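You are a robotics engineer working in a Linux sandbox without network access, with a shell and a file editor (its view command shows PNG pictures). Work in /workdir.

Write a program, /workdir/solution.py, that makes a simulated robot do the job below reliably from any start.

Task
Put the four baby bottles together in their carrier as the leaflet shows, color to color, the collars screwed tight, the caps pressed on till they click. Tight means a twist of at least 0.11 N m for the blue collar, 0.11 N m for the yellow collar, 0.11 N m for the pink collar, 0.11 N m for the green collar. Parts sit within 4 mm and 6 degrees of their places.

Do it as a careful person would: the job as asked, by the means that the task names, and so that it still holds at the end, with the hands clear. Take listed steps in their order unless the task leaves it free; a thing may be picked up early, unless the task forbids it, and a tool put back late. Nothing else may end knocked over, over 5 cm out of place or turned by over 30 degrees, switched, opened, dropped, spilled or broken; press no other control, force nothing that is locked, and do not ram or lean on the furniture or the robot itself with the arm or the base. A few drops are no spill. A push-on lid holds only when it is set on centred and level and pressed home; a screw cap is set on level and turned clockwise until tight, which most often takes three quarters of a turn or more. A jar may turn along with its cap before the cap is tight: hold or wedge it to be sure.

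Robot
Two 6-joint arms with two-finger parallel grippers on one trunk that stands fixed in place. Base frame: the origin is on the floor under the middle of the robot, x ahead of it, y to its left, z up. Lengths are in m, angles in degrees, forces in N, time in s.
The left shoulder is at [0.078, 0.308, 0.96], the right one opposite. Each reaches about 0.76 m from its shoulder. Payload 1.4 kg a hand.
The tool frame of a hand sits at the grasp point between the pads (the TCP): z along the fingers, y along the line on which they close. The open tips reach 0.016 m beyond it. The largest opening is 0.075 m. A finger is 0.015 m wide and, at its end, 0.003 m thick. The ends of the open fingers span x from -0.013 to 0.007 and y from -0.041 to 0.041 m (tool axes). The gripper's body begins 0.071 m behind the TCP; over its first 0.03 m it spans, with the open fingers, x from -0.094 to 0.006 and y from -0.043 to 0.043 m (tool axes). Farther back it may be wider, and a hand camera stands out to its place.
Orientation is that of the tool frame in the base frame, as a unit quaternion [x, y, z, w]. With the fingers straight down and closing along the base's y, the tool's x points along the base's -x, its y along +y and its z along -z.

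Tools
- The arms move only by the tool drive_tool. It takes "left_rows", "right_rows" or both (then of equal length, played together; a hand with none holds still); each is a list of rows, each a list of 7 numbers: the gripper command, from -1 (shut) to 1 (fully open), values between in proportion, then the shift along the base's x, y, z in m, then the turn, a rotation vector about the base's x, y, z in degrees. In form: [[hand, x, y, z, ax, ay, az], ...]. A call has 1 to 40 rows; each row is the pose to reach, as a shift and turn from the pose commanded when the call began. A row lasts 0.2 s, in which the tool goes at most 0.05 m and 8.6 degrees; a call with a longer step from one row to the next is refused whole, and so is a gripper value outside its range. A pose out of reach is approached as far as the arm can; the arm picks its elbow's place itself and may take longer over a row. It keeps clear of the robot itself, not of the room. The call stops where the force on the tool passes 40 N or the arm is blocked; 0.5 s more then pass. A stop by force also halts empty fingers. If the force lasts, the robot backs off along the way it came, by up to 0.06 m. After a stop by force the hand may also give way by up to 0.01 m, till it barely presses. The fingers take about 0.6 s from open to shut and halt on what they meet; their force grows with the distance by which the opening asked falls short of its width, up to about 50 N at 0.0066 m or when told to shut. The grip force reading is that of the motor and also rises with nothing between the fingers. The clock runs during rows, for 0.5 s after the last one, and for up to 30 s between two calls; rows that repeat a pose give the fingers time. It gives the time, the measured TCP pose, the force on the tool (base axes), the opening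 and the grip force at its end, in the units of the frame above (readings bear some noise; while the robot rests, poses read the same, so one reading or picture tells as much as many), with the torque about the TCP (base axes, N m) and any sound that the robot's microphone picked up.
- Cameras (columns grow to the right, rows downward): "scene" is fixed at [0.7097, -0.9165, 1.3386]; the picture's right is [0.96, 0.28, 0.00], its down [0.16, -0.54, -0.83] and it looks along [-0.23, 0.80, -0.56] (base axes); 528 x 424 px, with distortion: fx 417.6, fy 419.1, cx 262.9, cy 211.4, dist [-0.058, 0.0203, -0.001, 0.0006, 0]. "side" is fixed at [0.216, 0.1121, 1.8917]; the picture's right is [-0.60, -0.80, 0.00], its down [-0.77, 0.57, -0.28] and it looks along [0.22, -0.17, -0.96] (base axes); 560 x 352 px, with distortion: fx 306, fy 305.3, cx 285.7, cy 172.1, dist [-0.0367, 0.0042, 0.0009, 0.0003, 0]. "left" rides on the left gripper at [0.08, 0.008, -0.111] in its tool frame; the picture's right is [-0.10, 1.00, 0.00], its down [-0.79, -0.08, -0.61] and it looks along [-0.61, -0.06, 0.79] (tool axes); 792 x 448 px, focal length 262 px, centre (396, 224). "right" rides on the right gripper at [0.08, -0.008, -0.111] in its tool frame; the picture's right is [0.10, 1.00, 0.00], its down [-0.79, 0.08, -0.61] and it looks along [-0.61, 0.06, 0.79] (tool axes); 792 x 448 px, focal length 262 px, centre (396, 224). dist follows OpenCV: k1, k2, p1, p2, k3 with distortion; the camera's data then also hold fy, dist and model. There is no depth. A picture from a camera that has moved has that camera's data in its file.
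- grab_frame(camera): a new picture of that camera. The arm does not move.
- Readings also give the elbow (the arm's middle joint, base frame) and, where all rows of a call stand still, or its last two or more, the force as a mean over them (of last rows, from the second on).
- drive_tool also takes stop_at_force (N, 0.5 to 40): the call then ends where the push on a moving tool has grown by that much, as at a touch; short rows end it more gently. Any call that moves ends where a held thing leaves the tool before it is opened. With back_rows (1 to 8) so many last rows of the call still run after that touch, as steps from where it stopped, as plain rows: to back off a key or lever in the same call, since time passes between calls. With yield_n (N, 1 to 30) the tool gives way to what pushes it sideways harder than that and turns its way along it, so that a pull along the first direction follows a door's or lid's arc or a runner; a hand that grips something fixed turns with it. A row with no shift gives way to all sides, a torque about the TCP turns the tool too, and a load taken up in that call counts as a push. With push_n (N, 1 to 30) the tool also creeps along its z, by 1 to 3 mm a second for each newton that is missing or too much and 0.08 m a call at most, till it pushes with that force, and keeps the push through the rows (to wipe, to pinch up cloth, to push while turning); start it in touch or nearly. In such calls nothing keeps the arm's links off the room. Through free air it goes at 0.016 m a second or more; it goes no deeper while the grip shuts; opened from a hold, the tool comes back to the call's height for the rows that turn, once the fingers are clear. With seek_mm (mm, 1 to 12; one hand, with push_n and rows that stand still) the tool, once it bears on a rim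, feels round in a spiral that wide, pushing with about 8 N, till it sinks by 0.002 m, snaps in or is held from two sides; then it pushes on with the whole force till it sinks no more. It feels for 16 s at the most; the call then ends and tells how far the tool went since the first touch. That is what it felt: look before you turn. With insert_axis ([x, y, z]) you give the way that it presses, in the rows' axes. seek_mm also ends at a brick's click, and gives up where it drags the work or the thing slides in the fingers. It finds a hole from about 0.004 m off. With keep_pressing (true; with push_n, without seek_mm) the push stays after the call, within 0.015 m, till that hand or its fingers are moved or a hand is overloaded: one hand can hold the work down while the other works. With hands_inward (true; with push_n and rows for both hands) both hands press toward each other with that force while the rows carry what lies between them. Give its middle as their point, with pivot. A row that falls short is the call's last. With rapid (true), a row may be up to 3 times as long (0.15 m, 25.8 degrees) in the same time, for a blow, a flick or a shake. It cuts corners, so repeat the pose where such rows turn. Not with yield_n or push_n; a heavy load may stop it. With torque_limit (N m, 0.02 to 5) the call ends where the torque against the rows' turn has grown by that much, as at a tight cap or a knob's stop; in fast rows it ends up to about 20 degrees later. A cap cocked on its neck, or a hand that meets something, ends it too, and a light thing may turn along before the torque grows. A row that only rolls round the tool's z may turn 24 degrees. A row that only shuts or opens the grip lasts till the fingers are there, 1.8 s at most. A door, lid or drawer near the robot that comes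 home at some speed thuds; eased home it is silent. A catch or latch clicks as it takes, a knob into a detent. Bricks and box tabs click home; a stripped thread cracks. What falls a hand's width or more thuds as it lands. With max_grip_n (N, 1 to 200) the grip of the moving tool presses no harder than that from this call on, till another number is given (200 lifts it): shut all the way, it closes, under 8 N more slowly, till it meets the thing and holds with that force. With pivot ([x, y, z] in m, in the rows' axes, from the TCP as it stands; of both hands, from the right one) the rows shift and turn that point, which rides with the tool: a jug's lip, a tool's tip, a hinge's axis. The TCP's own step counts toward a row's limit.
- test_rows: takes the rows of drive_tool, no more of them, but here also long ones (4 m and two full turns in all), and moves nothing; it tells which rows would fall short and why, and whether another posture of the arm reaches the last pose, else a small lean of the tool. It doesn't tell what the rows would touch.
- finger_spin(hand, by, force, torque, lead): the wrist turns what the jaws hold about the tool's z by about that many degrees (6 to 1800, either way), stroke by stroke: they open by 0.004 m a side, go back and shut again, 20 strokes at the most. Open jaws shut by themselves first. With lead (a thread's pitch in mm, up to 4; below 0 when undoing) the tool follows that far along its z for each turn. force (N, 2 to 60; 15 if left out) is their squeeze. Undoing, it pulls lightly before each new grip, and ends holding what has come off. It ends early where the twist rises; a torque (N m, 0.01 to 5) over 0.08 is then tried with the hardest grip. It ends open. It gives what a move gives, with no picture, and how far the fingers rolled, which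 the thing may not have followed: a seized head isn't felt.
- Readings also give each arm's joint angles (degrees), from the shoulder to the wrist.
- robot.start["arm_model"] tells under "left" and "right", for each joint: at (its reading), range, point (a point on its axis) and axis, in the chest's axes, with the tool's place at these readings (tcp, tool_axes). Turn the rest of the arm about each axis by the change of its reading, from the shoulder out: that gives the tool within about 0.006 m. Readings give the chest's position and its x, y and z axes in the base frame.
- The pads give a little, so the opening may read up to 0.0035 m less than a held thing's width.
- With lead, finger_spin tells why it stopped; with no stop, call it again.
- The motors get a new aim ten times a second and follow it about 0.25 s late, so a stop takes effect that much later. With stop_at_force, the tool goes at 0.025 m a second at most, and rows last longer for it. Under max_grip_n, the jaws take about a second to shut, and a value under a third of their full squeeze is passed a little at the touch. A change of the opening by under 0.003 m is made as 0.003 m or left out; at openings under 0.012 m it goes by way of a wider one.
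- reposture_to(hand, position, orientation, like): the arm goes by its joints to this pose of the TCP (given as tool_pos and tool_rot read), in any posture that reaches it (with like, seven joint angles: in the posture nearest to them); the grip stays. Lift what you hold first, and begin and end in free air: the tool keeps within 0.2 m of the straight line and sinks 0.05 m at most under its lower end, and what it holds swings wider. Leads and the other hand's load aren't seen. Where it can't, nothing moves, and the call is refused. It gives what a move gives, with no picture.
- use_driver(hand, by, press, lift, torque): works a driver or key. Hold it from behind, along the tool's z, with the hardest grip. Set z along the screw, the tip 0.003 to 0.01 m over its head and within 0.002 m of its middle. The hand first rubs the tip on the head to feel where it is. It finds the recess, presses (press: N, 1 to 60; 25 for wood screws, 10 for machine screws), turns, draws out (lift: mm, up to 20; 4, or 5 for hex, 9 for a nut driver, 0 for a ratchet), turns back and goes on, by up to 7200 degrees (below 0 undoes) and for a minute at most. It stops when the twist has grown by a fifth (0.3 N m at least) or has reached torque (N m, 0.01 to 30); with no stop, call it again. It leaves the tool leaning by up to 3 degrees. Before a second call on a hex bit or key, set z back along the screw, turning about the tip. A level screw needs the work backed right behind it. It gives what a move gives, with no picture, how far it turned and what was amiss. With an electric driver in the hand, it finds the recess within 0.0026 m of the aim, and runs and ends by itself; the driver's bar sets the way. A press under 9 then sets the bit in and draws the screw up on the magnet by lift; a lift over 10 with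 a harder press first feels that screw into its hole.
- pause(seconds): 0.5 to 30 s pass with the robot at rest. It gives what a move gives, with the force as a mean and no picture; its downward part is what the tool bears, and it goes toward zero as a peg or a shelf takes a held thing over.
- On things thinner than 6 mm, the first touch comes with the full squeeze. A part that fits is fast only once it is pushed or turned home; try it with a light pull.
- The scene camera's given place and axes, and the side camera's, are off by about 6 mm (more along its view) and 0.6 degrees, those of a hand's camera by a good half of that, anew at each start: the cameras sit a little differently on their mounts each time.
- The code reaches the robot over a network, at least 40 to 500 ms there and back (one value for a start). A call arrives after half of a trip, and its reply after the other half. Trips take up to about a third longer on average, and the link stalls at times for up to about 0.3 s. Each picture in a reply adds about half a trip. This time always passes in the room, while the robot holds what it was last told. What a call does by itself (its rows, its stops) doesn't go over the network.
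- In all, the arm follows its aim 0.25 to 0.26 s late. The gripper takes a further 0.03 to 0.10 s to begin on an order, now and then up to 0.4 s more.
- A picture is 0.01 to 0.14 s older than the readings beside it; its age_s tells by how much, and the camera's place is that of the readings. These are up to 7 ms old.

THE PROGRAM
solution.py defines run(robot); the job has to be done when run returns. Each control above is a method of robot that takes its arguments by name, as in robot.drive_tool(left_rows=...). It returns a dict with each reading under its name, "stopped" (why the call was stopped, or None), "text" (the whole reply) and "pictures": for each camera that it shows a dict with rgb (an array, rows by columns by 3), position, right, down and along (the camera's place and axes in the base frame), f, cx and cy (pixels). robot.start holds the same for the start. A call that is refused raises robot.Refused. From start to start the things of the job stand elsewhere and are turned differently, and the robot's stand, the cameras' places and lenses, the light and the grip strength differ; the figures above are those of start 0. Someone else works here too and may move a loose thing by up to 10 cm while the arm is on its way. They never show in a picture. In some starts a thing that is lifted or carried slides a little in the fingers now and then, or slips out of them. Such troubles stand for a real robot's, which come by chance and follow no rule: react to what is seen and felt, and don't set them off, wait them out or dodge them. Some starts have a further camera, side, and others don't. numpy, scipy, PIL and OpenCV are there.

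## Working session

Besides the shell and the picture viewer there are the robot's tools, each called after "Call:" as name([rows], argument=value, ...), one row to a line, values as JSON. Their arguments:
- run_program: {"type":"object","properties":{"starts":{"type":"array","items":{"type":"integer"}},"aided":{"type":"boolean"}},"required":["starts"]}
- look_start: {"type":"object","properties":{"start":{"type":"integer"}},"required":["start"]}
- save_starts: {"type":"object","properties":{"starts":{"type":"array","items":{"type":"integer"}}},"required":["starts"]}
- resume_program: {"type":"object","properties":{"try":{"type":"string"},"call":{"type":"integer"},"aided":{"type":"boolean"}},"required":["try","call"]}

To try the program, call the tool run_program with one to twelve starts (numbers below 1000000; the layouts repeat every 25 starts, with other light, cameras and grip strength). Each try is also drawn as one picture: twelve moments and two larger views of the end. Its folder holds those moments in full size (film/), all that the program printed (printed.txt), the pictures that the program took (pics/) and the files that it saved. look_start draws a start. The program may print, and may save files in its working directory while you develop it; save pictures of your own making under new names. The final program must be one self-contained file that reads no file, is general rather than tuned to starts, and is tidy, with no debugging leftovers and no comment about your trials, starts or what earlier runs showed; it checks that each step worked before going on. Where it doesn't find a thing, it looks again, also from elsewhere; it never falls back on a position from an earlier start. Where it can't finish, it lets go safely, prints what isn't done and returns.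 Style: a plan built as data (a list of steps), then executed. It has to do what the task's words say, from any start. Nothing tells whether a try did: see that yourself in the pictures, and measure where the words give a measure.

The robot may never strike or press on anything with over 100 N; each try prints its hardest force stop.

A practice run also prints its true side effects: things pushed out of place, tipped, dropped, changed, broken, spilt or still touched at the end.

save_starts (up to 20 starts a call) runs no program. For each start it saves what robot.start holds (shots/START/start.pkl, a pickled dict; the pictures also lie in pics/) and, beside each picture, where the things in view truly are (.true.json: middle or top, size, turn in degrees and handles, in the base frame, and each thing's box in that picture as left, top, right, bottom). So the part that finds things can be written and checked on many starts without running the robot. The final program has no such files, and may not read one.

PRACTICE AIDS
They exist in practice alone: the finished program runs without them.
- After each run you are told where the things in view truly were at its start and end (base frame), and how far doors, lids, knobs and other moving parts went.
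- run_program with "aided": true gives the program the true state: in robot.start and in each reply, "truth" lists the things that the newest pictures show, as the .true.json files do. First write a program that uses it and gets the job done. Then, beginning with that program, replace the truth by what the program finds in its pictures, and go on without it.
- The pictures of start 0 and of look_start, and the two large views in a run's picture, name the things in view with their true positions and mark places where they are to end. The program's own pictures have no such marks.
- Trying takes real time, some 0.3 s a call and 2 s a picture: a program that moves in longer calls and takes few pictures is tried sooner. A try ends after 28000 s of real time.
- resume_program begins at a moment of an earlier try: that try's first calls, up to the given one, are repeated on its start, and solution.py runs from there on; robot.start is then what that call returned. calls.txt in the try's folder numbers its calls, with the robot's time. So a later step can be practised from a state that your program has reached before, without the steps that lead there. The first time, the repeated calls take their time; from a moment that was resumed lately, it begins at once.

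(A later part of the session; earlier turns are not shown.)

```bash
cd /workdir && cat src/h_moves.py src/g_plan.py
```

```text
# ---------------------------------------------------------------- grasps

# Where the fingers take each kind: its width there, the lowest and the highest reach of the tips, how far they
# pass its axis when they come from the side (mm), and a cost.
ZONES = {"bottle": ((52.8, 66, 84, 8, 0), (52.8, 44, 60, 8, 0.1), (52.8, 12, 30, 8, 1.5), (37, 105, 117, 8, 0.6)),
         "tube": ((19.6, 104.3, 113, 8, 0), (36.2, 94, 106, 8, 0.8),
                  (7.6, 45, 62, 8, 2.5), (7.6, 47, 64, 4, 3.2), (7.6, 20, 36, 3, 5)),
         "nipple": ((27.8, 6.5, 17, 8, 0), (10.8, 30, 41, 8, 1.5), (10.8, 30, 41, 4, 2.2)),
         "collar": ((48.5, 2.5, 16, 8, 0),),
         "cap": ((45.5, 16, 40, 8, 0),),
         "well": ((63.4, 5, 26, 8, 0),)}
SPINS = turn(2, np.arange(0, 360, 10) * DEG)
GAPS = (0.008, 0.0045)
STEEPEST = 0.8
HAND_BALLS = np.array(BALLS[6]) * MM


@dataclass
class Grasp:
    """The tool's pose in the axes of the thing that it holds, the thing's width there, and a cost."""
    pose: np.ndarray
    width: float
    cost: float = 0.0


def leaning(lean, height, depth=8 * MM):
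    """The tool astride a round thing's axis, leaning from it (degrees), with the tips' middle at a height."""
    tips = shift(depth * np.sin(lean * DEG), 0, height) @ turn(1, np.pi - lean * DEG)
    return tips @ shift(-0.4 * MM, 0, -16.5 * MM)


@cache
def grasps_of(kind):
    """The grasps at which the hand touches a thing with its pads alone."""
    shape, grasps = SHAPES[kind], []
    if kind == "carrier":
        fingers = np.concatenate([(FINGER_POINTS + [0, FULL_OPEN / 2, 0]) * [1, side, 1] for side in (-1, 1)])
        grasps = [Grasp(shift(*place) @ spin @ grasp.pose, grasp.width, grasp.cost + 12 * abs(place[0]))
                  for place, spin, grasp in product(shape.places, SPINS, grasps_of("well")) if grasp.pose[2, 2] < -0.75]
        return [grasp for grasp in grasps if shape.distance(apply(grasp.pose, fingers)).min() > 3.5 * MM]
    for (width, low, high, depth, cost), lean in product(ZONES[kind], np.r_[-172.5:181:7.5]):
        corner = 5.9 * abs(np.sin(lean * DEG))
        pose = leaning(lean, (low + corner if abs(lean) <= 90 else high - corner) * MM, depth * MM)
        pad = np.stack(np.meshgrid(np.arange(-54, 7, 1.5), width / 2, np.arange(-38, 17, 1.5)), -1).reshape(-1, 3)
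        pad = pad[pad[:, 0] > np.interp(pad[:, 2], (-38, -12, 16.5), (-54, -30, -5.5))] * MM
        if (shape.distance(apply(pose, pad)).min() > -0.6 * MM
                and (shape.distance(apply(pose, HAND_BALLS[:, :3])) - HAND_BALLS[:, 3]).min() > 5 * MM):
            grasps.append(Grasp(pose, width * MM, cost + 0.5 * (min(abs(lean), 90) / 45) ** 2 + 0.3 * (lean < 0)))
    return grasps


def spun(kind, pose):
    """The poses that are the same to a thing: a round part may be turned about its axis."""
    if kind not in PARTS:
        return pose[None]
    return pose @ turn(2, np.arctan2(-pose[2, 1], -pose[2, 0]) * (abs(pose[2, 2]) < 0.9999)) @ SPINS


def present_grasp(arm):
    """The grasp with which an arm holds its load, spun like those of grasps_of()."""
    pose = invert(arm.hold)
    return Grasp(turn(2, np.arctan2(pose[0, 1], pose[1, 1]) * (arm.load.kind in PARTS)) @ pose, arm.width)


@dataclass
class Spot:
    """Where a thing lies or is to go: a pose on a base (or in the room), and how deep it sits there."""
    offset: np.ndarray
    base: list = ()
    depth: float = 0.03

    @property
    def pose(self):
        return self.base[0].pose @ self.offset if self.base else self.offset


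@dataclass
class Stop:
    """A pose at which the fingers shut or open, and the straight lane between it and free air."""
    pose: np.ndarray
    opening: float
    cost: float
    lane: np.ndarray = None

    @property
    def hover(self):
        return nudged(self.pose, self.lane)


@dataclass
class Move:
    """How an arm takes a thing, and what it costs to bring it to a spot."""
    arm: Arm
    thing: Thing
    grasp: Grasp
    stop: Stop
    cost: float


def joint_spare(margin):
    """The room to ask of the joints where the hand is asked to keep a margin."""
    return max(margin, 0) / MM * 0.8 * DEG


def reach_costs(scene, arm, poses, margin):
    """Joint angles for tool poses and how awkward they are; endless if out of reach or in the table."""
    q, room = arm.solve(poses)
    lowest = (poses[..., 2, :3] @ HAND_BALLS[:, :3].T - HAND_BALLS[:, 3]).min(-1) + poses[..., 2, 3]
    cost = (2 * (1 - np.minimum(room / (10 * DEG), 1)) ** 2 + 6 * poses[..., 2, 1] ** 2
            + 0.15 * (q[..., 4] ** 2 + 0.4 * q[..., 5] ** 2))
    for hover in arm.shunned:
        cost += 1.5 * ((np.abs(poses - hover)[..., :3, :3].max((-2, -1)) < 0.25)
                       & (np.linalg.norm((poses - hover)[..., :2, 3], axis=-1) < 0.025))
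    fit = (room > joint_spare(margin)) & (np.abs(poses[..., 2, 1]) < STEEPEST) & (poses[..., 2, 2] < 0.1)
    return q, np.where(fit & (lowest > scene.table), cost, np.inf)


def holding_costs(scene, arm, spot, poses, margin):
    """Like reach_costs() at a spot; on a base, the arm has to reach the top of the way in as well."""
    q, costs = reach_costs(scene, arm, poses, margin)
    if spot.base:
        room = arm.solve(shift(*spot.pose[:3, 2] * (spot.depth + 7 * MM)) @ poses)[1]
        costs += np.where(room > joint_spare(margin), 1.5 * (1 - np.minimum(room / (7 * DEG), 1)) ** 2, np.inf)
    return q, costs


def stops_at(scene, arm, thing, spot, grasp, margin):
    """The ways to hold a thing at a spot with one grasp, cheapest first; their lanes are not yet tried."""
    poses = spun(thing.kind, spot.pose) @ grasp.pose
    q, costs = holding_costs(scene, arm, spot, poses, margin)
    fit, stops = np.isfinite(costs), []
    for k, gap in enumerate(GAPS):
        if fit.any():
            opening = min(grasp.width + 2 * gap, FULL_OPEN)
            clear, ground = scene.clearance(arm, q[fit], opening, thing, spot.base)
            cost = costs[fit] + 3 * (1 - np.minimum(clear / 0.014, 1)) ** 2 + 0.6 * k
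            good = (clear > margin) & (ground > min(margin, 1.2 * MM) - 2 * MM * (arm.load is thing))
            stops += [Stop(tool, opening, value) for tool, value in zip(poses[fit][good], cost[good])]
            fit[fit] = (clear < 0.011) & (clear > margin - 4 * MM) | (ground < 1.2 * MM) & (ground > -2 * MM)
    return sorted(stops, key=attrgetter("cost"))


def with_lane(scene, arm, thing, spot, stops, margin):
    """The first of the stops with a lane that is clear for the open hand and for the thing, or None."""
    steps, pose = np.arange(0, 0.19, 0.008), spot.pose
    for stop in stops[:6]:
        inward = unit((arm.root[:3, 3] - stop.pose[:3, 3]) * [1, 1, 0])
        for way in [pose[:3, 2]] if spot.base else [UP, unit(UP + 0.35 * inward), unit(UP - stop.pose[:3, 2])]:
            moves = shift(*np.outer(way, steps))
            q, room = arm.solve(moves @ stop.pose)
            clear, ground = scene.clearance(arm, q, stop.opening, thing, spot.base)
            load, below = scene.load_clearance(thing, moves @ pose, spot.base)
            good = (room > joint_spare(margin)) & (clear > margin)
            good &= load > np.clip(load[0], -3 * MM, 3 * MM) + min(margin, 0) - 1.2 * MM
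            points, radii = arm_balls(arm.root, q, stop.opening)
            own = (thing.shape.distance(apply(invert(pose), points)) - radii).min(1)
            free = np.min([clear, ground, load, below, own], 0)
            ends = np.flatnonzero(np.logical_and.accumulate(good) & (steps >= spot.depth) & (free > 0.008))
            if len(ends):
                return replace(stop, lane=way * steps[ends[np.argmax(np.minimum(free[ends], 0.02) - 0.1 * steps[ends])]])
    return None


def stop_at(scene, arm, thing, spot, grasp, margin):
    return with_lane(scene, arm, thing, spot, stops_at(scene, arm, thing, spot, grasp, margin), margin)


def squashes(kind, pose, grasp):
    """A nipple gives in a grip on its dome unless it stands flat on its mouth."""
    return kind == "nipple" and grasp.width > 20 * MM and pose[2, 2] < np.cos(3 * DEG)


class End:
    """The ways to hold a thing at one end of a move, by arm and grasp; each is worked out when it is asked for."""

    def __init__(self, scene, thing, spot, margin):
        self.arms, self.thing, grasps = scene.arms, thing, grasps_of(thing.kind)
        tools = spun(thing.kind, spot.pose) @ np.array([grasp.pose for grasp in grasps])[:, None]
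        self.bounds = np.array([holding_costs(scene, arm, spot, tools, margin)[1].min(1) for arm in scene.arms])
        self.fees = [grasp.cost + 4 * squashes(thing.kind, spot.pose, grasp) for grasp in grasps]
        self.stops = cache(lambda a, g: stops_at(scene, scene.arms[a], thing, spot, grasps[g], margin))
        self.stop = cache(lambda a, g: with_lane(scene, scene.arms[a], thing, spot, self.stops(a, g), margin))


def least_costs(start, goal):
    """For each arm and grasp, what a move costs at the least."""
    return start.bounds + goal.bounds + start.fees


def cheapest_move(start, goal, limit=np.inf):
    """The cheapest way to bring a thing from one end to the other with a single grasp, or None."""
    grasps, bounds = grasps_of(start.thing.kind), least_costs(start, goal)
    best, evaluated = None, 0
    for a, g in zip(*np.unravel_index(np.argsort(bounds, axis=None), bounds.shape)):
        evaluated += best is not None
        if bounds[a, g] >= limit - 0.15 or evaluated > 40:
            break
        picks, room = start.stops(a, g), limit - start.fees[g]
        places = picks and picks[0].cost + goal.bounds[a, g] < room and goal.stops(a, g)
        pick = places and picks[0].cost + places[0].cost < room and start.stop(a, g)
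        place = pick and goal.stop(a, g)
        if place and pick.cost + place.cost < room:
            limit = start.fees[g] + pick.cost + place.cost
            best = Move(start.arms[a], start.thing, grasps[g], pick, limit)
    return best


# ---------------------------------------------------------------- places to put things down

LYING = {"bottle": 90, "tube": 81.9, "nipple": 108.6, "collar": 90, "cap": 93.4}


def reaches(scene, points):
    """How far points lie from the nearer and from the farther shoulder, seen from above."""
    return np.sort([np.linalg.norm(points[..., :2] - arm.root[:2, 3], axis=-1) for arm in scene.arms], axis=0)


def resting_spots(scene, thing, leaning_too=False):
    """Spots with room around them at which a part can stand or lie, or else topple, each with a cost."""
    if thing.kind == "carrier":
        return carrier_spots(scene, thing)
    parts, edges = scene.floor_room(thing)
    near, far = reaches(scene, scene.floor)
    around = np.arange(12) * 30 * DEG
    tilts = [(LYING[thing.kind], around, thing.shape.reach, 0.5)]
    tilts += [(0, [0], thing.shape.radius, 0)] * (thing.kind != "tube")
    tilts += [(tilt, around, thing.shape.reach, cost) for tilt, cost in ((55, 5), (25, 8), (125, 8))] * leaning_too
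    spots = []
    for tilt, headings, radius, extra in tilts:
        cost = (extra + 2 * np.maximum(1 - (parts - radius) / 0.05, 0) ** 2 + 20 * (near - 0.37) ** 2
                + 15 * np.maximum(far - 0.48, 0) ** 2 + 0.5 * np.maximum(1 - (edges - radius) / 0.03, 0) ** 2)
        cost[(parts < radius + 0.01) | (edges < radius + 0.004)] = np.inf
        for _ in range(10):
            cell = np.unravel_index(cost.argmin(), cost.shape)
            if np.isfinite(cost[cell]):
                poses = shift(*scene.floor[cell]) @ turn(2, headings) @ turn(1, tilt * DEG) @ shift(*-thing.shape.middle)
                spots += [(cost[cell], Spot(nudged(pose, -scene.height_of(thing, pose) * UP))) for pose in poses]
                cost[np.linalg.norm(scene.floor - scene.floor[cell], axis=2) < 0.07] = np.inf
    return sorted(spots, key=itemgetter(0))


def carrier_costs(scene, carrier, poses):
    """How awkward the work is with the carrier at these poses."""
    wells = apply(poses, carrier.shape.places)
    near, far = reaches(scene, wells)
    parts = scene.on_floor(scene.floor_room(carrier)[0], wells)
    return (600 * np.maximum(near - 0.41, 0) ** 2 + 300 * np.maximum(0.28 - near, 0) ** 2
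            + 30 * np.maximum(far - 0.48, 0) ** 2 + 1500 * np.maximum(PLATFORM[0] + 0.12 - wells[..., 0], 0) ** 2
            + np.maximum(1 - (parts - 0.045) / 0.06, 0) ** 2).sum(-1)


def carrier_spots(scene, carrier):
    """Free spots on the table for the carrier, each with a cost."""
    x, y, spin = np.meshgrid(np.arange(0.26, 0.6, 0.008), np.arange(-0.25, 0.25, 0.008), np.arange(-120, 121, 6) * DEG)
    poses = (shift(x, y, scene.table) @ turn(2, spin + np.arctan2(*carrier.pose[1::-1, 0]))).reshape(-1, 4, 4)
    costs = 0.2 * np.abs(spin).ravel() + np.linalg.norm(poses[:, :2, 3] - carrier.pose[:2, 3], axis=1)
    room = np.minimum(*scene.floor_room(carrier, boards=True))
    for point in np.r_[carrier.shape.places, carrier.shape.rim[::3]]:
        free = scene.on_floor(room, apply(poses, point[None])[:, 0]) > 0.011
        poses, costs = poses[free], costs[free]
    costs += carrier_costs(scene, carrier, poses)
    spots = []
    while len(spots) < 16 and np.isfinite(costs).any():
        best = costs.argmin()
        spots.append((costs[best], Spot(poses[best])))
        costs[np.linalg.norm(poses[:, :2, 3] - poses[best, :2, 3], axis=1)
              + 0.12 * np.linalg.norm(poses[:, :2, 0] - poses[best, :2, 0], axis=1) < 0.035] = np.inf
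    return spots


def shunts(scene, start, goal, margin):
    """Moves of a part to resting spots, with what it will then cost to reach the goal; likeliest first."""
    options = []
    for cost, spot in resting_spots(scene, start.thing):
        between = End(scene, start.thing, spot, margin)
        cost += least_costs(start, between).min() + min(least_costs(between, goal).min(), 20)
        options.append((cost, spot, between))
    for cost, spot, between in sorted(options, key=itemgetter(0))[:40]:
        if np.isfinite(cost) and (move := cheapest_move(start, between)):
            onward = cheapest_move(between, goal)
            yield move, spot, onward.cost if onward else np.inf


# ---------------------------------------------------------------- room to move

def finger_points():
    levels = np.array([16.5, 11, 5, -1, -7, -13, -21, -29, -38, -45, -52, -61])
    backs = np.interp(levels, (-52, -38, -12, 16.5), (-88, -54, -30, -5.5))
    thick = np.interp(levels, (-52, -38, -12, 16.5), (24, 19, 8, 2.5))
    return MM * np.array([(x, y, z) for z, back, t in zip(levels, backs, thick) for y in (0, t)
                          for x in np.linspace(back, 6.3, int((6.3 - back) / (9 if z > -15 else 16)) + 2)])


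FINGER_POINTS = finger_points()
FINGER_EDGES = MM * np.r_[np.linspace((-5.5, 2.5, 16.5), (-88, 24, -52), 6), np.linspace((6.3, 2.5, 16.5), (6.3, 24, -52), 3)]
# Balls that cover the arm, as x, y, z and radius (mm) in the frames of chain().
BALLS = {
    6: [(x, y, -75, 15) for x in (-81, -62, -44, -25, -7) for y in (-31, -10, 10, 31)]
    + [(-44, 0, z, 32) for z in range(-105, -190, -20)] + [(-75, 0, -102, 26), (86, 0, -121, 22)]
    + [(x, 0, -123, 12) for x in range(-5, 70, 16)],
    4: [(-45, 0, 0, 36), (-72, 0, 0, 36)],
    3: [(0, 0, 0, 42), (-50, 0, 20, 32)],
    2: [(-60, 0, z, 36) for z in range(50, 230, 35)] + [(0, 0, 0, 48)],
    1: [(0, 0, z, 42) for z in range(80, 240, 40)],
}
PLATFORM = np.array([0.155, 0.45, 0.865])
AMPLE = 0.03


def arm_balls(root, q, opening, finger=FINGER_POINTS):
    """Centres and radii of balls that cover an arm; the fingers' points come first."""
    frames = chain(root, q)
    finger = finger + [0, opening / 2, 0]
    groups = [(6, np.c_[np.r_[finger, finger * [1, -1, 1]], np.zeros(2 * len(finger))])]
    groups += [(link, np.array(balls) * MM) for link, balls in BALLS.items()]
    return (np.concatenate([apply(frames[..., link, :, :], balls[:, :3]) for link, balls in groups], -2),
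            np.concatenate([balls[:, 3] for _, balls in groups]))


def body_room(arm, other, q, opening):
    """How far an arm keeps from where it would halt short of the platform, itself or the parked other arm."""
    points, radii = arm_balls(arm.nominal_root, q - arm.offset, opening, FINGER_EDGES)
    hand, upper_arm = np.s_[:-len(BALLS[2] + BALLS[1])], np.s_[:-len(BALLS[1])]
    gaps = np.linalg.norm(np.maximum(np.abs(points) - PLATFORM, 0), axis=2) - radii
    room = gaps[:, upper_arm].min(1) - 0.018
    frames = chain(arm.nominal_root, q - arm.offset)
    for link, low, high, reserve in ((0, -0.1, -0.02, 0.062), (1, 0, LINKS[1, 2], 0.045)):
        local = apply(invert(frames[:, link]), points[:, hand])
        local[..., 2] -= local[..., 2].clip(low, high)
        room = np.minimum(room, (np.linalg.norm(local, axis=2) - radii[hand]).min(1) - reserve)
    centres, sizes = arm_balls(other.nominal_root, other.parked - other.offset, FULL_OPEN, FINGER_EDGES)
    close = np.linalg.norm(frames[:, 6, None, :3, 3] - centres, axis=2).min(1) < 0.3
    gaps = np.linalg.norm(points[close, :, None] - centres, axis=3) - radii[:, None] - sizes
    room[close] = np.minimum(room[close], gaps.min((1, 2), initial=1) - 0.038)
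    return room


class Scene:
    """What stands in the workplace, and how much room it leaves."""

    def __init__(self, arms, table):
        self.arms, self.table, self.things = arms, table, []
        self.clutter = KDTree(np.zeros((1, 3)))

    def other(self, arm):
        return self.arms[arm is self.arms[0]]

    def standing(self, *besides):
        """The things whose places are known and that no hand holds."""
        besides += tuple(arm.load for arm in self.arms)
        return [thing for thing in self.things if thing.pose is not None and thing not in besides]

    def distances(self, points, things, base=()):
        """From points to the nearest of the things, and to the ground: table, boards and the things of base."""
        flat = points.reshape(-1, 3)
        apart, ground = np.full(len(flat), 1.0), flat[:, 2] - self.table
        low, high = flat.min(0), flat.max(0)
        for thing in things:
            extent = apply(thing.pose, thing.shape.surface(thing.shape.reach / 2)[0])
            first, last = extent.min(0) - 0.07, extent.max(0) + 0.07
            if (first < high).all() and (last > low).all():
                near = np.flatnonzero((flat[:, 0] > first[0]) & (flat[:, 0] < last[0]) & (flat[:, 1] > first[1])
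                                      & (flat[:, 1] < last[1]) & (flat[:, 2] < last[2]))
                out = ground if thing.kind == "board" or thing in base else apart
                out[near] = np.minimum(out[near], thing.shape.distance(apply(invert(thing.pose), flat[near])))
        return apart.reshape(points.shape[:-1]), ground.reshape(points.shape[:-1])

    def clearance(self, arm, q, opening, part=None, base=()):
        """How near an arm comes to anything but its part, and how near its fingers come to the ground."""
        points, radii = arm_balls(arm.root, q, opening)
        apart, ground = self.distances(points, self.standing(part), base)
        fingers = 2 * len(FINGER_POINTS)
        apart[:, fingers:] = np.minimum(apart[:, fingers:], ground[:, fingers:])
        coarse = np.r_[0:fingers:9, fingers:len(radii)]
        clutter = self.clutter.query(points[:, coarse], distance_upper_bound=0.1)[0] - radii[coarse] - 0.02
        body = body_room(arm, self.other(arm), q, opening)
        return np.min([(apart - radii).min(1), clutter.min(1), body], 0).clip(max=AMPLE), ground[:, :fingers].min(1)

    def can_push(self, arm, poses, opening, force):
        """Whether the commands for a push at poses stay within reach and off the robot's body."""
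        q = arm.solve(poses)[0]
        q = q + arm.give(q, force)
        return (arm.solve(forward(arm.root, q))[1] > 0) & (body_room(arm, self.other(arm), q, opening) > 4 * MM)

    def load_clearance(self, thing, poses, base=()):
        """How near a carried thing comes to other things, and to the ground."""
        points = apply(poses, thing.shape.surface(min(thing.shape.reach / 4, 0.016))[0])
        apart, ground = self.distances(points, self.standing(thing), base)
        return apart.min(1), ground.min(1)

    def travel_room(self, arm, q, opening):
        """The room that an arm and its load have on the way."""
        room = np.minimum(*self.clearance(arm, q, opening))
        if arm.load:
            room = np.minimum(room, np.minimum(*self.load_clearance(arm.load, forward(arm.root, q) @ arm.hold)))
        return room

    def passable(self, arm, opening, start, end, margin, ends):
        """Whether the straight way through the joints keeps a margin, which narrows to the room at its two ends."""
        tips = forward(arm.root, np.array([start, end]))[:, :3, 3]
        length = np.linalg.norm(tips[1] - tips[0]) + 0.15 * np.abs(end - start).max()
        share = np.linspace(0, 1, int(length / 0.012) + 3)
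        needed = np.minimum(margin, np.minimum(ends[0] + 0.1 * length * share, ends[1] + 0.1 * length * (1 - share)))
        q = start + share[:, None] * (end - start)
        return all((self.travel_room(arm, q[part], opening) >= needed[part]).all() for part in (np.s_[1::4], np.s_[:]))

    def waypoints(self, arm, start, goal, count):
        """Random joint angles between and around two sets: higher, to the side, and leaning outward."""
        random = np.random.default_rng(count)
        q = start + random.choice([0, 0, 0.2, 0.5, 0.8, 1, 1], (count, 1)) * (goal - start)
        q[:, 4:] *= random.choice([1, 1, 0.5, 0], (count, 2))
        poses, size = forward(arm.root, q), random.uniform(0.15, 1, (count, 1))
        across = unit(np.cross(poses[:, :3, 3] - arm.root[:3, 3], UP))
        poses[:, :3, :3] = (Rotation.from_rotvec(across * size * random.uniform(-0.3, 0.9, (count, 1))).as_matrix()
                            @ poses[:, :3, :3])
        poses[:, :3, 3] += size * random.uniform([-0.13, -0.13, -0.02], [0.13, 0.13, 0.2], (count, 3))
        q, room = arm.solve(poses)
        return q[room > 0]

    def route(self, arm, goal, opening):
        """Joint angles by way of which an arm gets to the goal's: two trees grow till they share a waypoint."""
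        def length(a, b):
            return np.linalg.norm((a - b) * [1, 1.3, 1, 0.6, 0.5, 0.3], axis=-1)

        for margin, count in ((0.018, 200), (0.014, 600), (0.007, 900)):
            nodes = np.array([arm.q, goal])
            rooms = self.travel_room(arm, nodes, opening) - 3 * MM
            passable = cache(lambda i, j: self.passable(arm, opening, nodes[i], nodes[j], margin, rooms[[i, j]]))
            if passable(0, 1):
                return [goal]
            more = self.waypoints(arm, *nodes, count)
            more = more[self.travel_room(arm, more, opening) > margin + 2 * MM]
            nodes = np.r_[nodes, more[np.argsort(length(more, nodes[0]) + length(more, goal))]]
            rooms, trees = np.r_[rooms, np.ones(len(more))], [{0: [0]}, {1: [1]}]
            for new in range(2, len(nodes)):
                for root, tree in enumerate(trees):
                    near = [root] + sorted(tree, key=lambda old: length(nodes[old], nodes[new]))[:2]
                    for old in islice((old for old in near if passable(old, new)), 1):
                        tree[new] = tree[old] + [new]
                if all(new in tree for tree in trees):
                    rest, path = trees[0][new][1:-1] + trees[1][new][::-1], [0]
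                    while rest:
                        far = max(k for k in range(len(rest)) if k == 0 or passable(path[-1], rest[k]))
                        path, rest = path + [rest[far]], rest[far + 1:]
                    return list(nodes[path[1:]])
        raise Hindered(f"the {arm.name} arm finds no clear way")
```

```bash
cd /workdir && cat src/e_fit.py src/f_search.py
```

```text
# ---------------------------------------------------------------- fitting shapes to edges

EDGE_COLOURS = np.array([[0.25, 0.4, 0.15], [0.9, -0.9, 0], [0.35, 0.35, -0.7]], np.float32)


def sample(image, pixels):
    """Interpolated values of a picture at pixels of shape (n, m, 2)."""
    return cv2.remap(image, pixels.astype(np.float32), None, cv2.INTER_LINEAR,
                     borderMode=cv2.BORDER_REPLICATE)


def blocked(thing, eye, points, margin):
    """Whether a thing lies between an eye and the points."""
    hidden = np.zeros(len(points), bool)
    back = invert(thing.pose)
    points = apply(back, points)
    rays = unit(apply(back, eye) - points)
    to_middle = thing.shape.middle - points
    nearest = (to_middle * rays).sum(1)
    chord = (thing.shape.reach + 2 * MM) ** 2 - (to_middle ** 2).sum(1) + nearest ** 2
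    chord = np.sqrt(np.maximum(chord, 0))
    near = np.flatnonzero((chord > 0) & (nearest + chord > 2 * MM))
    if len(near):
        first = np.maximum(nearest - chord, 2 * MM + 2 * max(margin, 0))[near]
        steps = first[:, None] + (nearest[near] + chord[near] - first)[:, None] * np.linspace(0, 1, 36) ** 1.4
        path = points[near, None] + rays[near, None] * steps[..., None]
        hidden[near] = thing.shape.distance(path).min(1) < margin
    return hidden


def in_sight(view, points, others=()):
    """Whether points lie in the picture, hidden neither by the hand nor by other things."""
    pixels = view.project(points)
    seen = (pixels > 4).all(1) & (pixels < 2 * view.centre - 4).all(1)
    seen[seen] = ~hand_hides(view, points[seen])
    for other in others:
        seen[seen] = ~blocked(other, view.eye, points[seen], 0.6 * MM)
    return seen


def in_the_way(view, thing, others):
    """The other things that may hide some of a thing."""
    ray = thing.middle - view.eye
    found = []
    for other in others:
        if other is not thing and other.pose is not None and other.kind != "board":
            share = np.clip((other.middle - view.eye) @ ray / (ray @ ray), 0, 1)
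            apart = np.linalg.norm(view.eye + share * ray - other.middle)
            if apart < other.shape.reach + share * thing.shape.reach:
                found.append(other)
    return found


def visible_contour(view, thing, others):
    """Points and directions (the thing's axes) of the edges that a view shows."""
    points, directions = thing.shape.contour(apply(invert(thing.pose), view.eye))
    world = apply(thing.pose, points)
    seen = in_sight(view, world, in_the_way(view, thing, others))
    seen[seen] = ~blocked(thing, view.eye, world[seen], -0.45 * MM)
    return points[seen], directions[seen]


def edge_offsets(view, pixels, normals, spread):
    """Distance along each normal to the likeliest edge, and that edge's contrast."""
    if "smooth" not in view.cache:
        view.cache["smooth"] = cv2.GaussianBlur(view.rgb, (0, 0), 0.6)
    half = int(2 * spread + 2.5)
    steps = np.arange(-half, half + 1)
    lines = pixels[:, None] + normals[:, None] * steps[:, None]
    sideways = 1.3 * normals[:, None, ::-1] * [1, -1]
    colours = sum(sample(view.cache["smooth"], lines + k * sideways).astype(np.float32)
                  for k in (-1, 0, 1)) / 3
    contrast = np.linalg.norm((colours[:, 2:] - colours[:, :-2]) @ EDGE_COLOURS.T, axis=2)
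    contrast /= colours.mean((1, 2))[:, None] + 25
    before, here, after = contrast[:, :-2], contrast[:, 1:-1], contrast[:, 2:]
    offsets = steps[2:-2] + 0.5 * (after - before) / np.maximum(2 * here - before - after, 1e-6)
    peaks = np.where((here >= before) & (here > after), here, 0)
    best = (np.sqrt(peaks) * np.exp(-0.5 * (offsets / spread) ** 2)).argmax(1)
    rows = np.arange(len(best))
    return offsets[rows, best].clip(-half, half), peaks[rows, best]


@dataclass
class Fit:
    """A fitted pose, the share of its edge points that the pictures bear out, and how many were in sight."""
    pose: np.ndarray
    support: float
    edges: int


def joint_contour(view, thing, riders, others):
    """The visible edges of a thing and of those that ride on it, in the thing's axes."""
    points, directions = [], []
    for member in [thing, *riders]:
        own, place = visible_contour(view, member, [thing, *riders, *others]), invert(thing.pose) @ member.pose
        points.append(apply(place, own[0]))
        directions.append(own[1] @ place[:3, :3].T)
    return np.concatenate(points), np.concatenate(directions)


def fit_edges(thing, views, others, leeway, slack=3.0, rounds=8, riders=()):
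    """Move a thing, with those that ride on it, until its edges lie on those in the pictures.

    leeway: how far its middle and its turn (base axes) may stray; slack: search range in pixels."""
    start, moved = thing.pose, Thing(thing.kind, thing.colour, thing.pose)
    others = [other for other in others if other is not thing and other not in riders]
    prior = np.linalg.inv(leeway) if np.ndim(leeway) == 2 else np.diag(np.asarray(leeway) ** -2.0)
    for k, spread in enumerate(np.geomspace(slack, 1.0, rounds)):
        if k % 3 == 0:
            carried = [replace(rider, pose=moved.pose @ invert(start) @ rider.pose) for rider in riders]
            contours = [joint_contour(view, moved, carried, others) for view in views]
        middle = moved.middle
        normal, backed, count = prior.copy(), 0.0, 0
        pull = -prior @ np.r_[middle - thing.middle, rotvec_of(moved.pose @ invert(start))]
        for view, (points, directions) in zip(views, contours):
            if not len(points):
                continue
            points = apply(moved.pose, points)
            flat, slopes = pixel_sensitivity(view.pose, points)
            along = np.einsum("nij,nj->ni", slopes, directions @ moved.pose[:3, :3].T)
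            across = unit(along)[:, ::-1] * [1, -1]
            offsets, contrast = edge_offsets(view, flat * view.focal + view.centre, across, spread)
            by_shift = np.einsum("ni,nij->nj", across, slopes) * view.focal
            rows = np.c_[by_shift, np.cross(points - middle, by_shift)]
            clear = contrast ** 2 / (contrast ** 2 + 0.06 ** 2)
            weight = clear / (1 + (offsets / (0.6 * spread)) ** 2)
            normal += (rows.T * weight) @ rows
            pull += rows.T @ (weight * offsets)
            backed += (clear * np.exp(-0.5 * (offsets / 0.8) ** 2)).sum()
            count += len(points)
        step = np.linalg.solve(normal, pull)
        moved.pose = shift(*(middle + step[:3])) @ pose_of((0, 0, 0), step[3:]) @ shift(*-middle) @ moved.pose
    return Fit(rigid(moved.pose), backed / max(count, 1), count)


# ---------------------------------------------------------------- colours

COLOURS = ("blue", "yellow", "pink", "green")
# From and to of log(red / green), log(blue / green) and log brightness, all against the table; scatter.
PALETTE = {
    "table": ((-0.01, -0.02, -0.9), (0.01, 0.02, 0.35), 0.03),
    "white": ((0.13, -0.02, -0.5), (0.07, 0.10, 0.8), 0.028),
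    "wood": ((0.31, -0.25, -0.9), (0.38, -0.38, 0.35), 0.024),
    "beige": ((0.19, -0.15, -0.6), (0.28, -0.30, 0.5), 0.022),
    "teal": ((-0.2, 0.03, -0.9), (-0.6, 0.12, 0.4), 0.06),
    "blue": ((-0.1, 0.28, -1.1), (-0.55, 0.55, 0.3), 0.06),
    "yellow": ((0.29, -0.5, -1.2), (0.42, -1.8, 0.4), 0.05),
    "pink": ((0.42, 0.12, -0.9), (0.85, 0.26, 0.4), 0.06),
    "green": ((-0.17, -0.28, -1.2), (-0.45, -0.75, 0.2), 0.07),
}
PAINTS = list(PALETTE)
TABLE, WHITE, WOOD, BEIGE = range(4)
OTHER, UNSEEN = len(PAINTS), len(PAINTS) + 1
LOG_LEVELS = np.log(np.arange(256, dtype=np.float32) + 4)


def colour_cells(rgb):
    """Index of each colour in a table over hue and brightness."""
    red, green, blue = np.moveaxis(LOG_LEVELS[rgb], -1, 0)
    return (np.clip((red - green + 1.2) * 40, 0, 99).astype(int),
            np.clip((blue - green + 2.4) * 40, 0, 139).astype(int),
            np.clip((np.maximum(np.maximum(red, green), blue) - 2.5) * 8, 0, 24).astype(int))


def learn_palette(views, table_height):
    """A camera's table from colour to paint, balanced on the colour in which it shows the tabletop."""
    grid = np.stack(np.meshgrid(np.arange(0.22, 0.7, 0.02), np.arange(-0.5, 0.8, 0.02), table_height), -1)
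    grid, seen = grid.reshape(-1, 3), []
    for view in views:
        near = in_sight(view, grid) & (np.linalg.norm(grid - view.eye, axis=1) < 0.55)
        seen.append(LOG_LEVELS[sample(view.rgb, view.project(grid)[None])[0, near]])
    seen = np.concatenate(seen)
    hues, hue = seen[:, ::2] - seen[:, 1:2], np.array([-0.1, -0.12])
    for width in (0.2, 0.12, 0.08, 0.05, 0.05):
        table = np.linalg.norm(hues - hue, axis=1) < width
        hue = np.median(hues[table], 0)
    random, likely = np.random.default_rng(0), []
    for low, high, scatter in PALETTE.values():
        share = random.random((60000, 2))[:, [0, 0, 1]]
        red, blue, bright = (low + share * np.subtract(high, low) + random.normal(
            0, [scatter, scatter, 0.15], share.shape)).T
        levels = np.c_[red, 0 * red, blue] + (bright - (red + blue) / 3)[:, None] + np.median(seen[table], 0)
        rgb = np.clip(np.exp(levels) - 4 + random.normal(0, 0.8, levels.shape), 0, 255).astype(np.uint8)
        counts = np.zeros((100, 140, 25), np.float32)
        np.add.at(counts, colour_cells(rgb), 1)
        likely.append(gaussian_filter(counts, (0.7, 0.7, 0.3)))
    return np.argmax(likely + [np.full_like(likely[0], 0.08)], 0).astype(np.uint8)


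def paints_in(view):
    """The paint that each pixel shows."""
    if "paints" not in view.cache:
        paints = view.arm.palette[colour_cells(cv2.GaussianBlur(view.rgb, (0, 0), 0.7))]
        paints[own_hand_mask(view, 3) > 0] = UNSEEN
        view.cache["paints"] = paints
    return view.cache["paints"]


def painted_skin(thing, spacing):
    """Surface points (the thing's axes), their normals and their paints."""
    points, normals = thing.shape.surface(spacing)
    height, own = points[:, 2], PAINTS.index(thing.colour)
    paints = np.full(len(points), own)
    if thing.kind == "bottle":
        paints[(height < 67.6 * MM) | (height > 86.2 * MM)] = WHITE
    elif thing.kind == "tube":
        paints[height > 96 * MM] = WHITE
    elif thing.kind == "carrier":
        well = np.abs(points[:, :1] - thing.shape.places[:, 0]).argmin(1)
        outward = ((points - thing.shape.places[well]) * normals)[:, :2].sum(1) > 0.02
        stripe = outward & (height > 23 * MM) & (height < 33 * MM)
        paints[stripe] = np.array([PAINTS.index(colour) for colour in COLOURS])[well[stripe]]
    return points, normals, paints


def paint_match(thing, views, others):
    """How well the pictures show a thing's paints where they should (0 to 1), and on how many points."""
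    points, normals, paints = painted_skin(thing, thing.shape.reach / 12)
    points, normals = apply(thing.pose, points), normals @ thing.pose[:3, :3].T
    hits, counts = np.zeros(UNSEEN), np.zeros(UNSEEN)
    for view in views:
        seen = (unit(view.eye - points) * normals).sum(1) > 0.3
        seen[seen] = in_sight(view, points[seen], in_the_way(view, thing, others))
        seen[seen] = ~blocked(thing, view.eye, points[seen], -0.3 * MM)
        columns, rows = np.round(view.project(points[seen])).astype(int).T
        shown, due = paints_in(view)[rows, columns], paints[seen]
        hits += np.bincount(due, (shown == due) | (shown == BEIGE) & (due == WOOD), UNSEEN)
        counts += np.bincount(paints[seen], minlength=UNSEEN)
    weights = np.minimum(counts, 8)
    shares = np.log(hits / np.maximum(counts, 1) + 0.01)
    return float(np.exp(shares @ weights / weights.sum())) if weights.any() else 0.0, int(counts.sum())


# ---------------------------------------------------------------- searching

# How each kind may rest: its tilt from upright, in how many headings to try that, and at how many places.
RESTS = {"bottle": ((0, 1, 6), (90, 48, 3), (180, 1, 1)), "tube": ((0, 1, 3), (80, 48, 8), (88, 48, 8)),
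         "nipple": ((0, 1, 14), (24, 8, 12), (108, 16, 4)), "collar": ((0, 1, 2), (18, 8, 2), (90, 12, 1), (180, 1, 1)),
         "cap": ((0, 1, 2), (15, 8, 1), (92, 16, 1), (180, 1, 1)), "carrier": ((0, 120, 3),), "board": ((0, 120, 4),)}
SURE = 0.36


class Votes:
    """For each paint, the share of the views that show it at each cell of a box, past the known things."""

    CELL = 4 * MM

    def __init__(self, views, low, high, known=()):
        self.views, self.low = views, np.asarray(low, float)
        nx, ny, nz = np.ceil((high - self.low) / self.CELL).astype(int)
        counts = np.zeros((UNSEEN, nz, ny, nx), np.uint8)
        self.floor = self.low + self.CELL * np.stack(np.meshgrid(np.arange(nx), np.arange(ny), 0), -1)[:, :, 0]
        for view in views:
            picture = paints_in(view).copy()
            for thing in known:
                points = apply(thing.pose, thing.shape.surface(6 * MM)[0])
                if thing.kind in PARTS and ((points - view.eye) @ view.pose[:3, 2]).min() > 0.02:
                    cv2.fillConvexPoly(picture, cv2.convexHull(view.project(points).astype(np.int32)), UNSEEN)
            camera = np.array([[view.focal, 0, view.centre[0]], [0, view.focal, view.centre[1]], [0, 0, 1]])
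            camera = camera @ invert(view.pose)[:3] @ shift(*self.low) * ([self.CELL] * 3 + [1])
            nearness = np.clip(0.3 / np.linalg.norm(self.floor - view.eye, axis=2), 0, 1) ** 2
            weight = (nearness * (255 // len(views))).astype(np.uint8)
            weight *= (self.floor - view.eye) @ view.pose[:3, 2] > 0.05
            for level in range(nz):
                plane = np.c_[camera[:, :2], camera[:, 3] + level * camera[:, 2]]
                paints = cv2.warpPerspective(picture, plane, (nx, ny), borderValue=UNSEEN,
                                             flags=cv2.INTER_NEAREST | cv2.WARP_INVERSE_MAP)
                counts[:, level] += (paints == np.arange(UNSEEN, dtype=np.uint8)[:, None, None]) * weight
        scale = 100 / (counts.sum(0, dtype=np.uint8) + np.float32(1 + 0.3 * (255 // len(views))))
        counts[WOOD] += counts[BEIGE]
        self.share = np.array([count * scale for count in counts[:OTHER]], np.uint8)

    def matches(self, thing, tilt, headings, levels, allowed):
        """Poses at which a thing's paints fit the votes, best first; it rests on one of the lowest levels."""
        points, normals, paints = painted_skin(thing, min(thing.shape.reach / 5, 0.015))
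        rest = turn(1, tilt * DEG) @ shift(*-thing.shape.middle)
        rest[2, 3] -= apply(rest, points)[:, 2].min() if thing.kind in PARTS else rest[2, 3]
        outside = points + 9 * MM * normals
        beside = (np.abs(normals @ rest[2, :3]) < 0.7) & (thing.shape.distance(outside) > 6 * MM)
        if thing.kind == "board":
            points, outside, paints = (points - 7 * MM * normals)[beside], outside[beside], paints[beside]
            beside = beside[beside]
        random, probes, pad = np.random.default_rng(0), [], int(thing.shape.reach / self.CELL) + 5
        for paint in set(paints):
            own, count = paints == paint, {"board": 80, "carrier": 20}.get(thing.kind, 40)
            votes = np.pad(self.share[paint], ((0, 2 * pad), (pad, pad), (pad, pad))).astype(np.int16)
            around = outside[own & beside if (own & beside).any() else own]
            probes.append((votes, random.choice(points[own], count), random.choice(around, count),
                           15 if paint == WHITE and thing.kind == "tube" else 3))
        ny, nx = allowed.shape

        def summed(votes, points):
            total = np.zeros((levels, ny, nx), np.int16)
            for x, y, z in np.maximum(np.round(points / self.CELL).astype(int) + [pad, pad, 0], 0):
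                total += votes[z:z + levels, y:y + ny, x:x + nx]
            return total / np.float32(len(points))

        best, which = np.zeros((levels, ny, nx), np.float32), np.zeros((levels, ny, nx), np.uint8)
        poses = turn(2, np.arange(headings) * 2 * np.pi / headings) @ rest
        for k, pose in enumerate(poses):
            score = np.prod([np.maximum(summed(votes, apply(pose, on)) - 0.7 * summed(votes, apply(pose, off)), 0) + base
                             for votes, on, off, base in probes], axis=0)
            which[score > best] = k
            best = np.maximum(best, score)
        best[:, ~allowed], apart = 0, 30 if thing.kind == "board" else 4
        while best.max() > 0:
            z, y, x = np.unravel_index(best.argmax(), best.shape)
            yield shift(*self.floor[y, x] + z * self.CELL * UP) @ poses[which[z, y, x]]
            best[:, max(y - apart, 0):y + apart + 1, max(x - apart, 0):x + apart + 1] = 0


def best_views(thing, views, others, count):
    """The views that show a thing best."""
    points = apply(thing.pose, thing.shape.surface(thing.shape.reach / 2)[0])
    views = sorted(views, key=lambda view: np.linalg.norm(view.eye - thing.middle))[:2 * count + 4]
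    worth = [in_sight(view, points, in_the_way(view, thing, others)).mean() ** 2
             / np.linalg.norm(view.eye - thing.middle) for view in views]
    return [views[k] for k in np.argsort(worth)[::-1][:count] if worth[k] > 0]


def overlaps(thing, others):
    """Whether a thing would take the place of one of the others."""
    points = apply(thing.pose, thing.shape.surface(thing.shape.reach / 4)[0])
    for other in others:
        apart = np.linalg.norm(other.middle - thing.middle)
        if other.kind in ("board", "peg", "leaflet"):
            if other.kind == thing.kind and apart < 0.2:
                return True
        elif apart < 0.02 or (other.shape.distance(apply(invert(other.pose), points)) < -1.5 * MM).mean() > 0.06:
            return True
    return False


def lifted(thing, pose, others):
    """A pose, raised until the thing does not reach into a board."""
    points, rise = apply(pose, thing.shape.surface(6 * MM)[0]), 0.0
    for board in others:
        if board.kind == "board" and thing.kind in PARTS:
            local = apply(invert(board.pose), points)
            over = (np.abs(local[:, :2]) < board.shape.half[:2] - 4 * MM).all(1)
            rise = max(rise, 2 * board.shape.half[2] - local[over, 2].min(initial=1))
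    return nudged(pose, rise * UP)


def judged(thing, pose, views, others, slack):
    """How well edges and paints bear out a pose after fitting it, and that fitted pose."""
    trial = Thing(thing.kind, thing.colour, pose)
    others = [other for other in others if other is not thing]
    leeway = [5 * MM] * 3 + [8 * DEG] * 3 if thing.kind in PARTS else [5 * MM, 5 * MM, MM, 0.2 * DEG, 0.2 * DEG, 8 * DEG]
    fit = fit_edges(trial, views, others, leeway, slack, 9)
    trial.pose = fit.pose
    paint = paint_match(trial, views, others)[0]
    paint = 0.3 + 0.7 * paint if thing.kind == "nipple" else paint
    return fit.support * fit.edges / (fit.edges + 25) * paint, fit.pose


def polished(thing, pose, views, others):
    """The best of several fits that set out near a pose."""
    random, middle, loose = np.random.default_rng(0), shift(*thing.shape.middle), thing.kind in PARTS
    views = best_views(Thing(thing.kind, thing.colour, pose), views, [o for o in others if o is not thing], 8)
    best = judged(thing, pose, views, others, 4)
    for k in range(14):
        if k >= 2 and best[0] > (0.55, 0.42, 0.3)[k // 5]:
            break
        move = random.normal(0, (1.5 + k / 3) * MM, 3) * [1, 1, 0.5 * loose]
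        spin = random.normal(0, 4 * MM / thing.shape.reach, 3) * [loose, loose, 1]
        if k % 4 == 0 and best[1][2, 2] > 0.8:
            move, spin = move * (k > 0), np.cross(best[1][:3, 2], UP)
        start = lifted(thing, nudged(best[1] @ middle, move, spin) @ invert(middle), others)
        best = max(best, judged(thing, start, views, others, 3), key=itemgetter(0))
    return best


def search(things, votes, others, allowed, hints, effort):
    """Give things that look alike their likeliest poses, and note how well each is borne out."""
    thing, others = things[0], list(others)

    def free(pose):
        return not overlaps(Thing(thing.kind, thing.colour, pose), others)

    poses = list(filter(free, hints))
    for tilt, headings, places in RESTS[thing.kind]:
        matches = votes.matches(thing, tilt, headings, 3 if thing.kind in PARTS else 1, allowed)
        matches = (lifted(thing, pose, others) for pose in islice(matches, 40 * effort))
        poses += islice(filter(free, matches), places * effort)
    found = [judged(thing, pose, best_views(Thing(thing.kind, thing.colour, pose), votes.views, others, 5), others, 4)
             for pose in poses]
    for thing in things:
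        found = sorted((fit for fit in found if free(fit[1])), key=itemgetter(0), reverse=True)
        rivals = found[:1 if found and found[0][0] > SURE else 1 + effort]
        thing.worth, thing.pose = max((polished(thing, pose, votes.views, others) for _, pose in rivals),
                                      key=itemgetter(0), default=(0.0, None))
        if thing.pose is None:
            break
        others.append(thing)


def pegs_on(boards, views, others):
    """The row of pegs, on whichever side of a board the pictures show it."""
    def worth(pegs):
        return sum(fit_edges(peg, best_views(peg, views, others, 4), others, [1.5 * MM] * 3 + [DEG] * 3, 2, 3).support
                   for peg in pegs)

    return max(([Thing("peg", "wood", pose) for pose in board.pose @ turn(2, angle) @ PEG_PLACES]
                for board in boards for angle in (0, np.pi)), key=worth)


def leaflet_among(points, table, views):
    """The leaflet: the largest sloping plane of scene points in front of the robot."""
    points = points[(points[:, 0] > 0.45) & (np.abs(points[:, 1]) < 0.45) & (points[:, 2] > table + 0.015)]
    if len(points) < 40:
        raise Failed("the leaflet is not in sight")
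    a, b, c = points[np.random.default_rng(0).integers(len(points), size=(3, 300))]
    normals = unit(np.cross(b - a, c - a))
    near = np.abs(normals @ points.T - (normals * a).sum(1, keepdims=True)) < 3 * MM
    points = points[near[(near.sum(1) * (np.abs(normals[:, 2]) > 0.2)).argmax()]]
    normal = np.linalg.svd(points - points.mean(0), full_matrices=False)[2][2]
    normal *= np.sign(normal[2])
    across = unit(np.cross(UP, normal))
    leaflet = Thing("leaflet", "white", pose_of(points.mean(0), rotvec_of(np.c_[across, np.cross(normal, across), normal])))
    side = np.percentile(apply(invert(leaflet.pose), points)[:, 0], (0.5, 99.5)).mean()
    leaflet.pose = leaflet.pose @ shift(side, (table - leaflet.pose[2, 3]) / leaflet.pose[2, 1] + 0.15, -2 * MM)
    leeway = [3 * MM, 15 * MM, 3 * MM] + [0.3 * DEG] * 3
    leaflet.pose = fit_edges(leaflet, best_views(leaflet, views, [], 10), [], leeway, 7, 12).pose
    return leaflet
```

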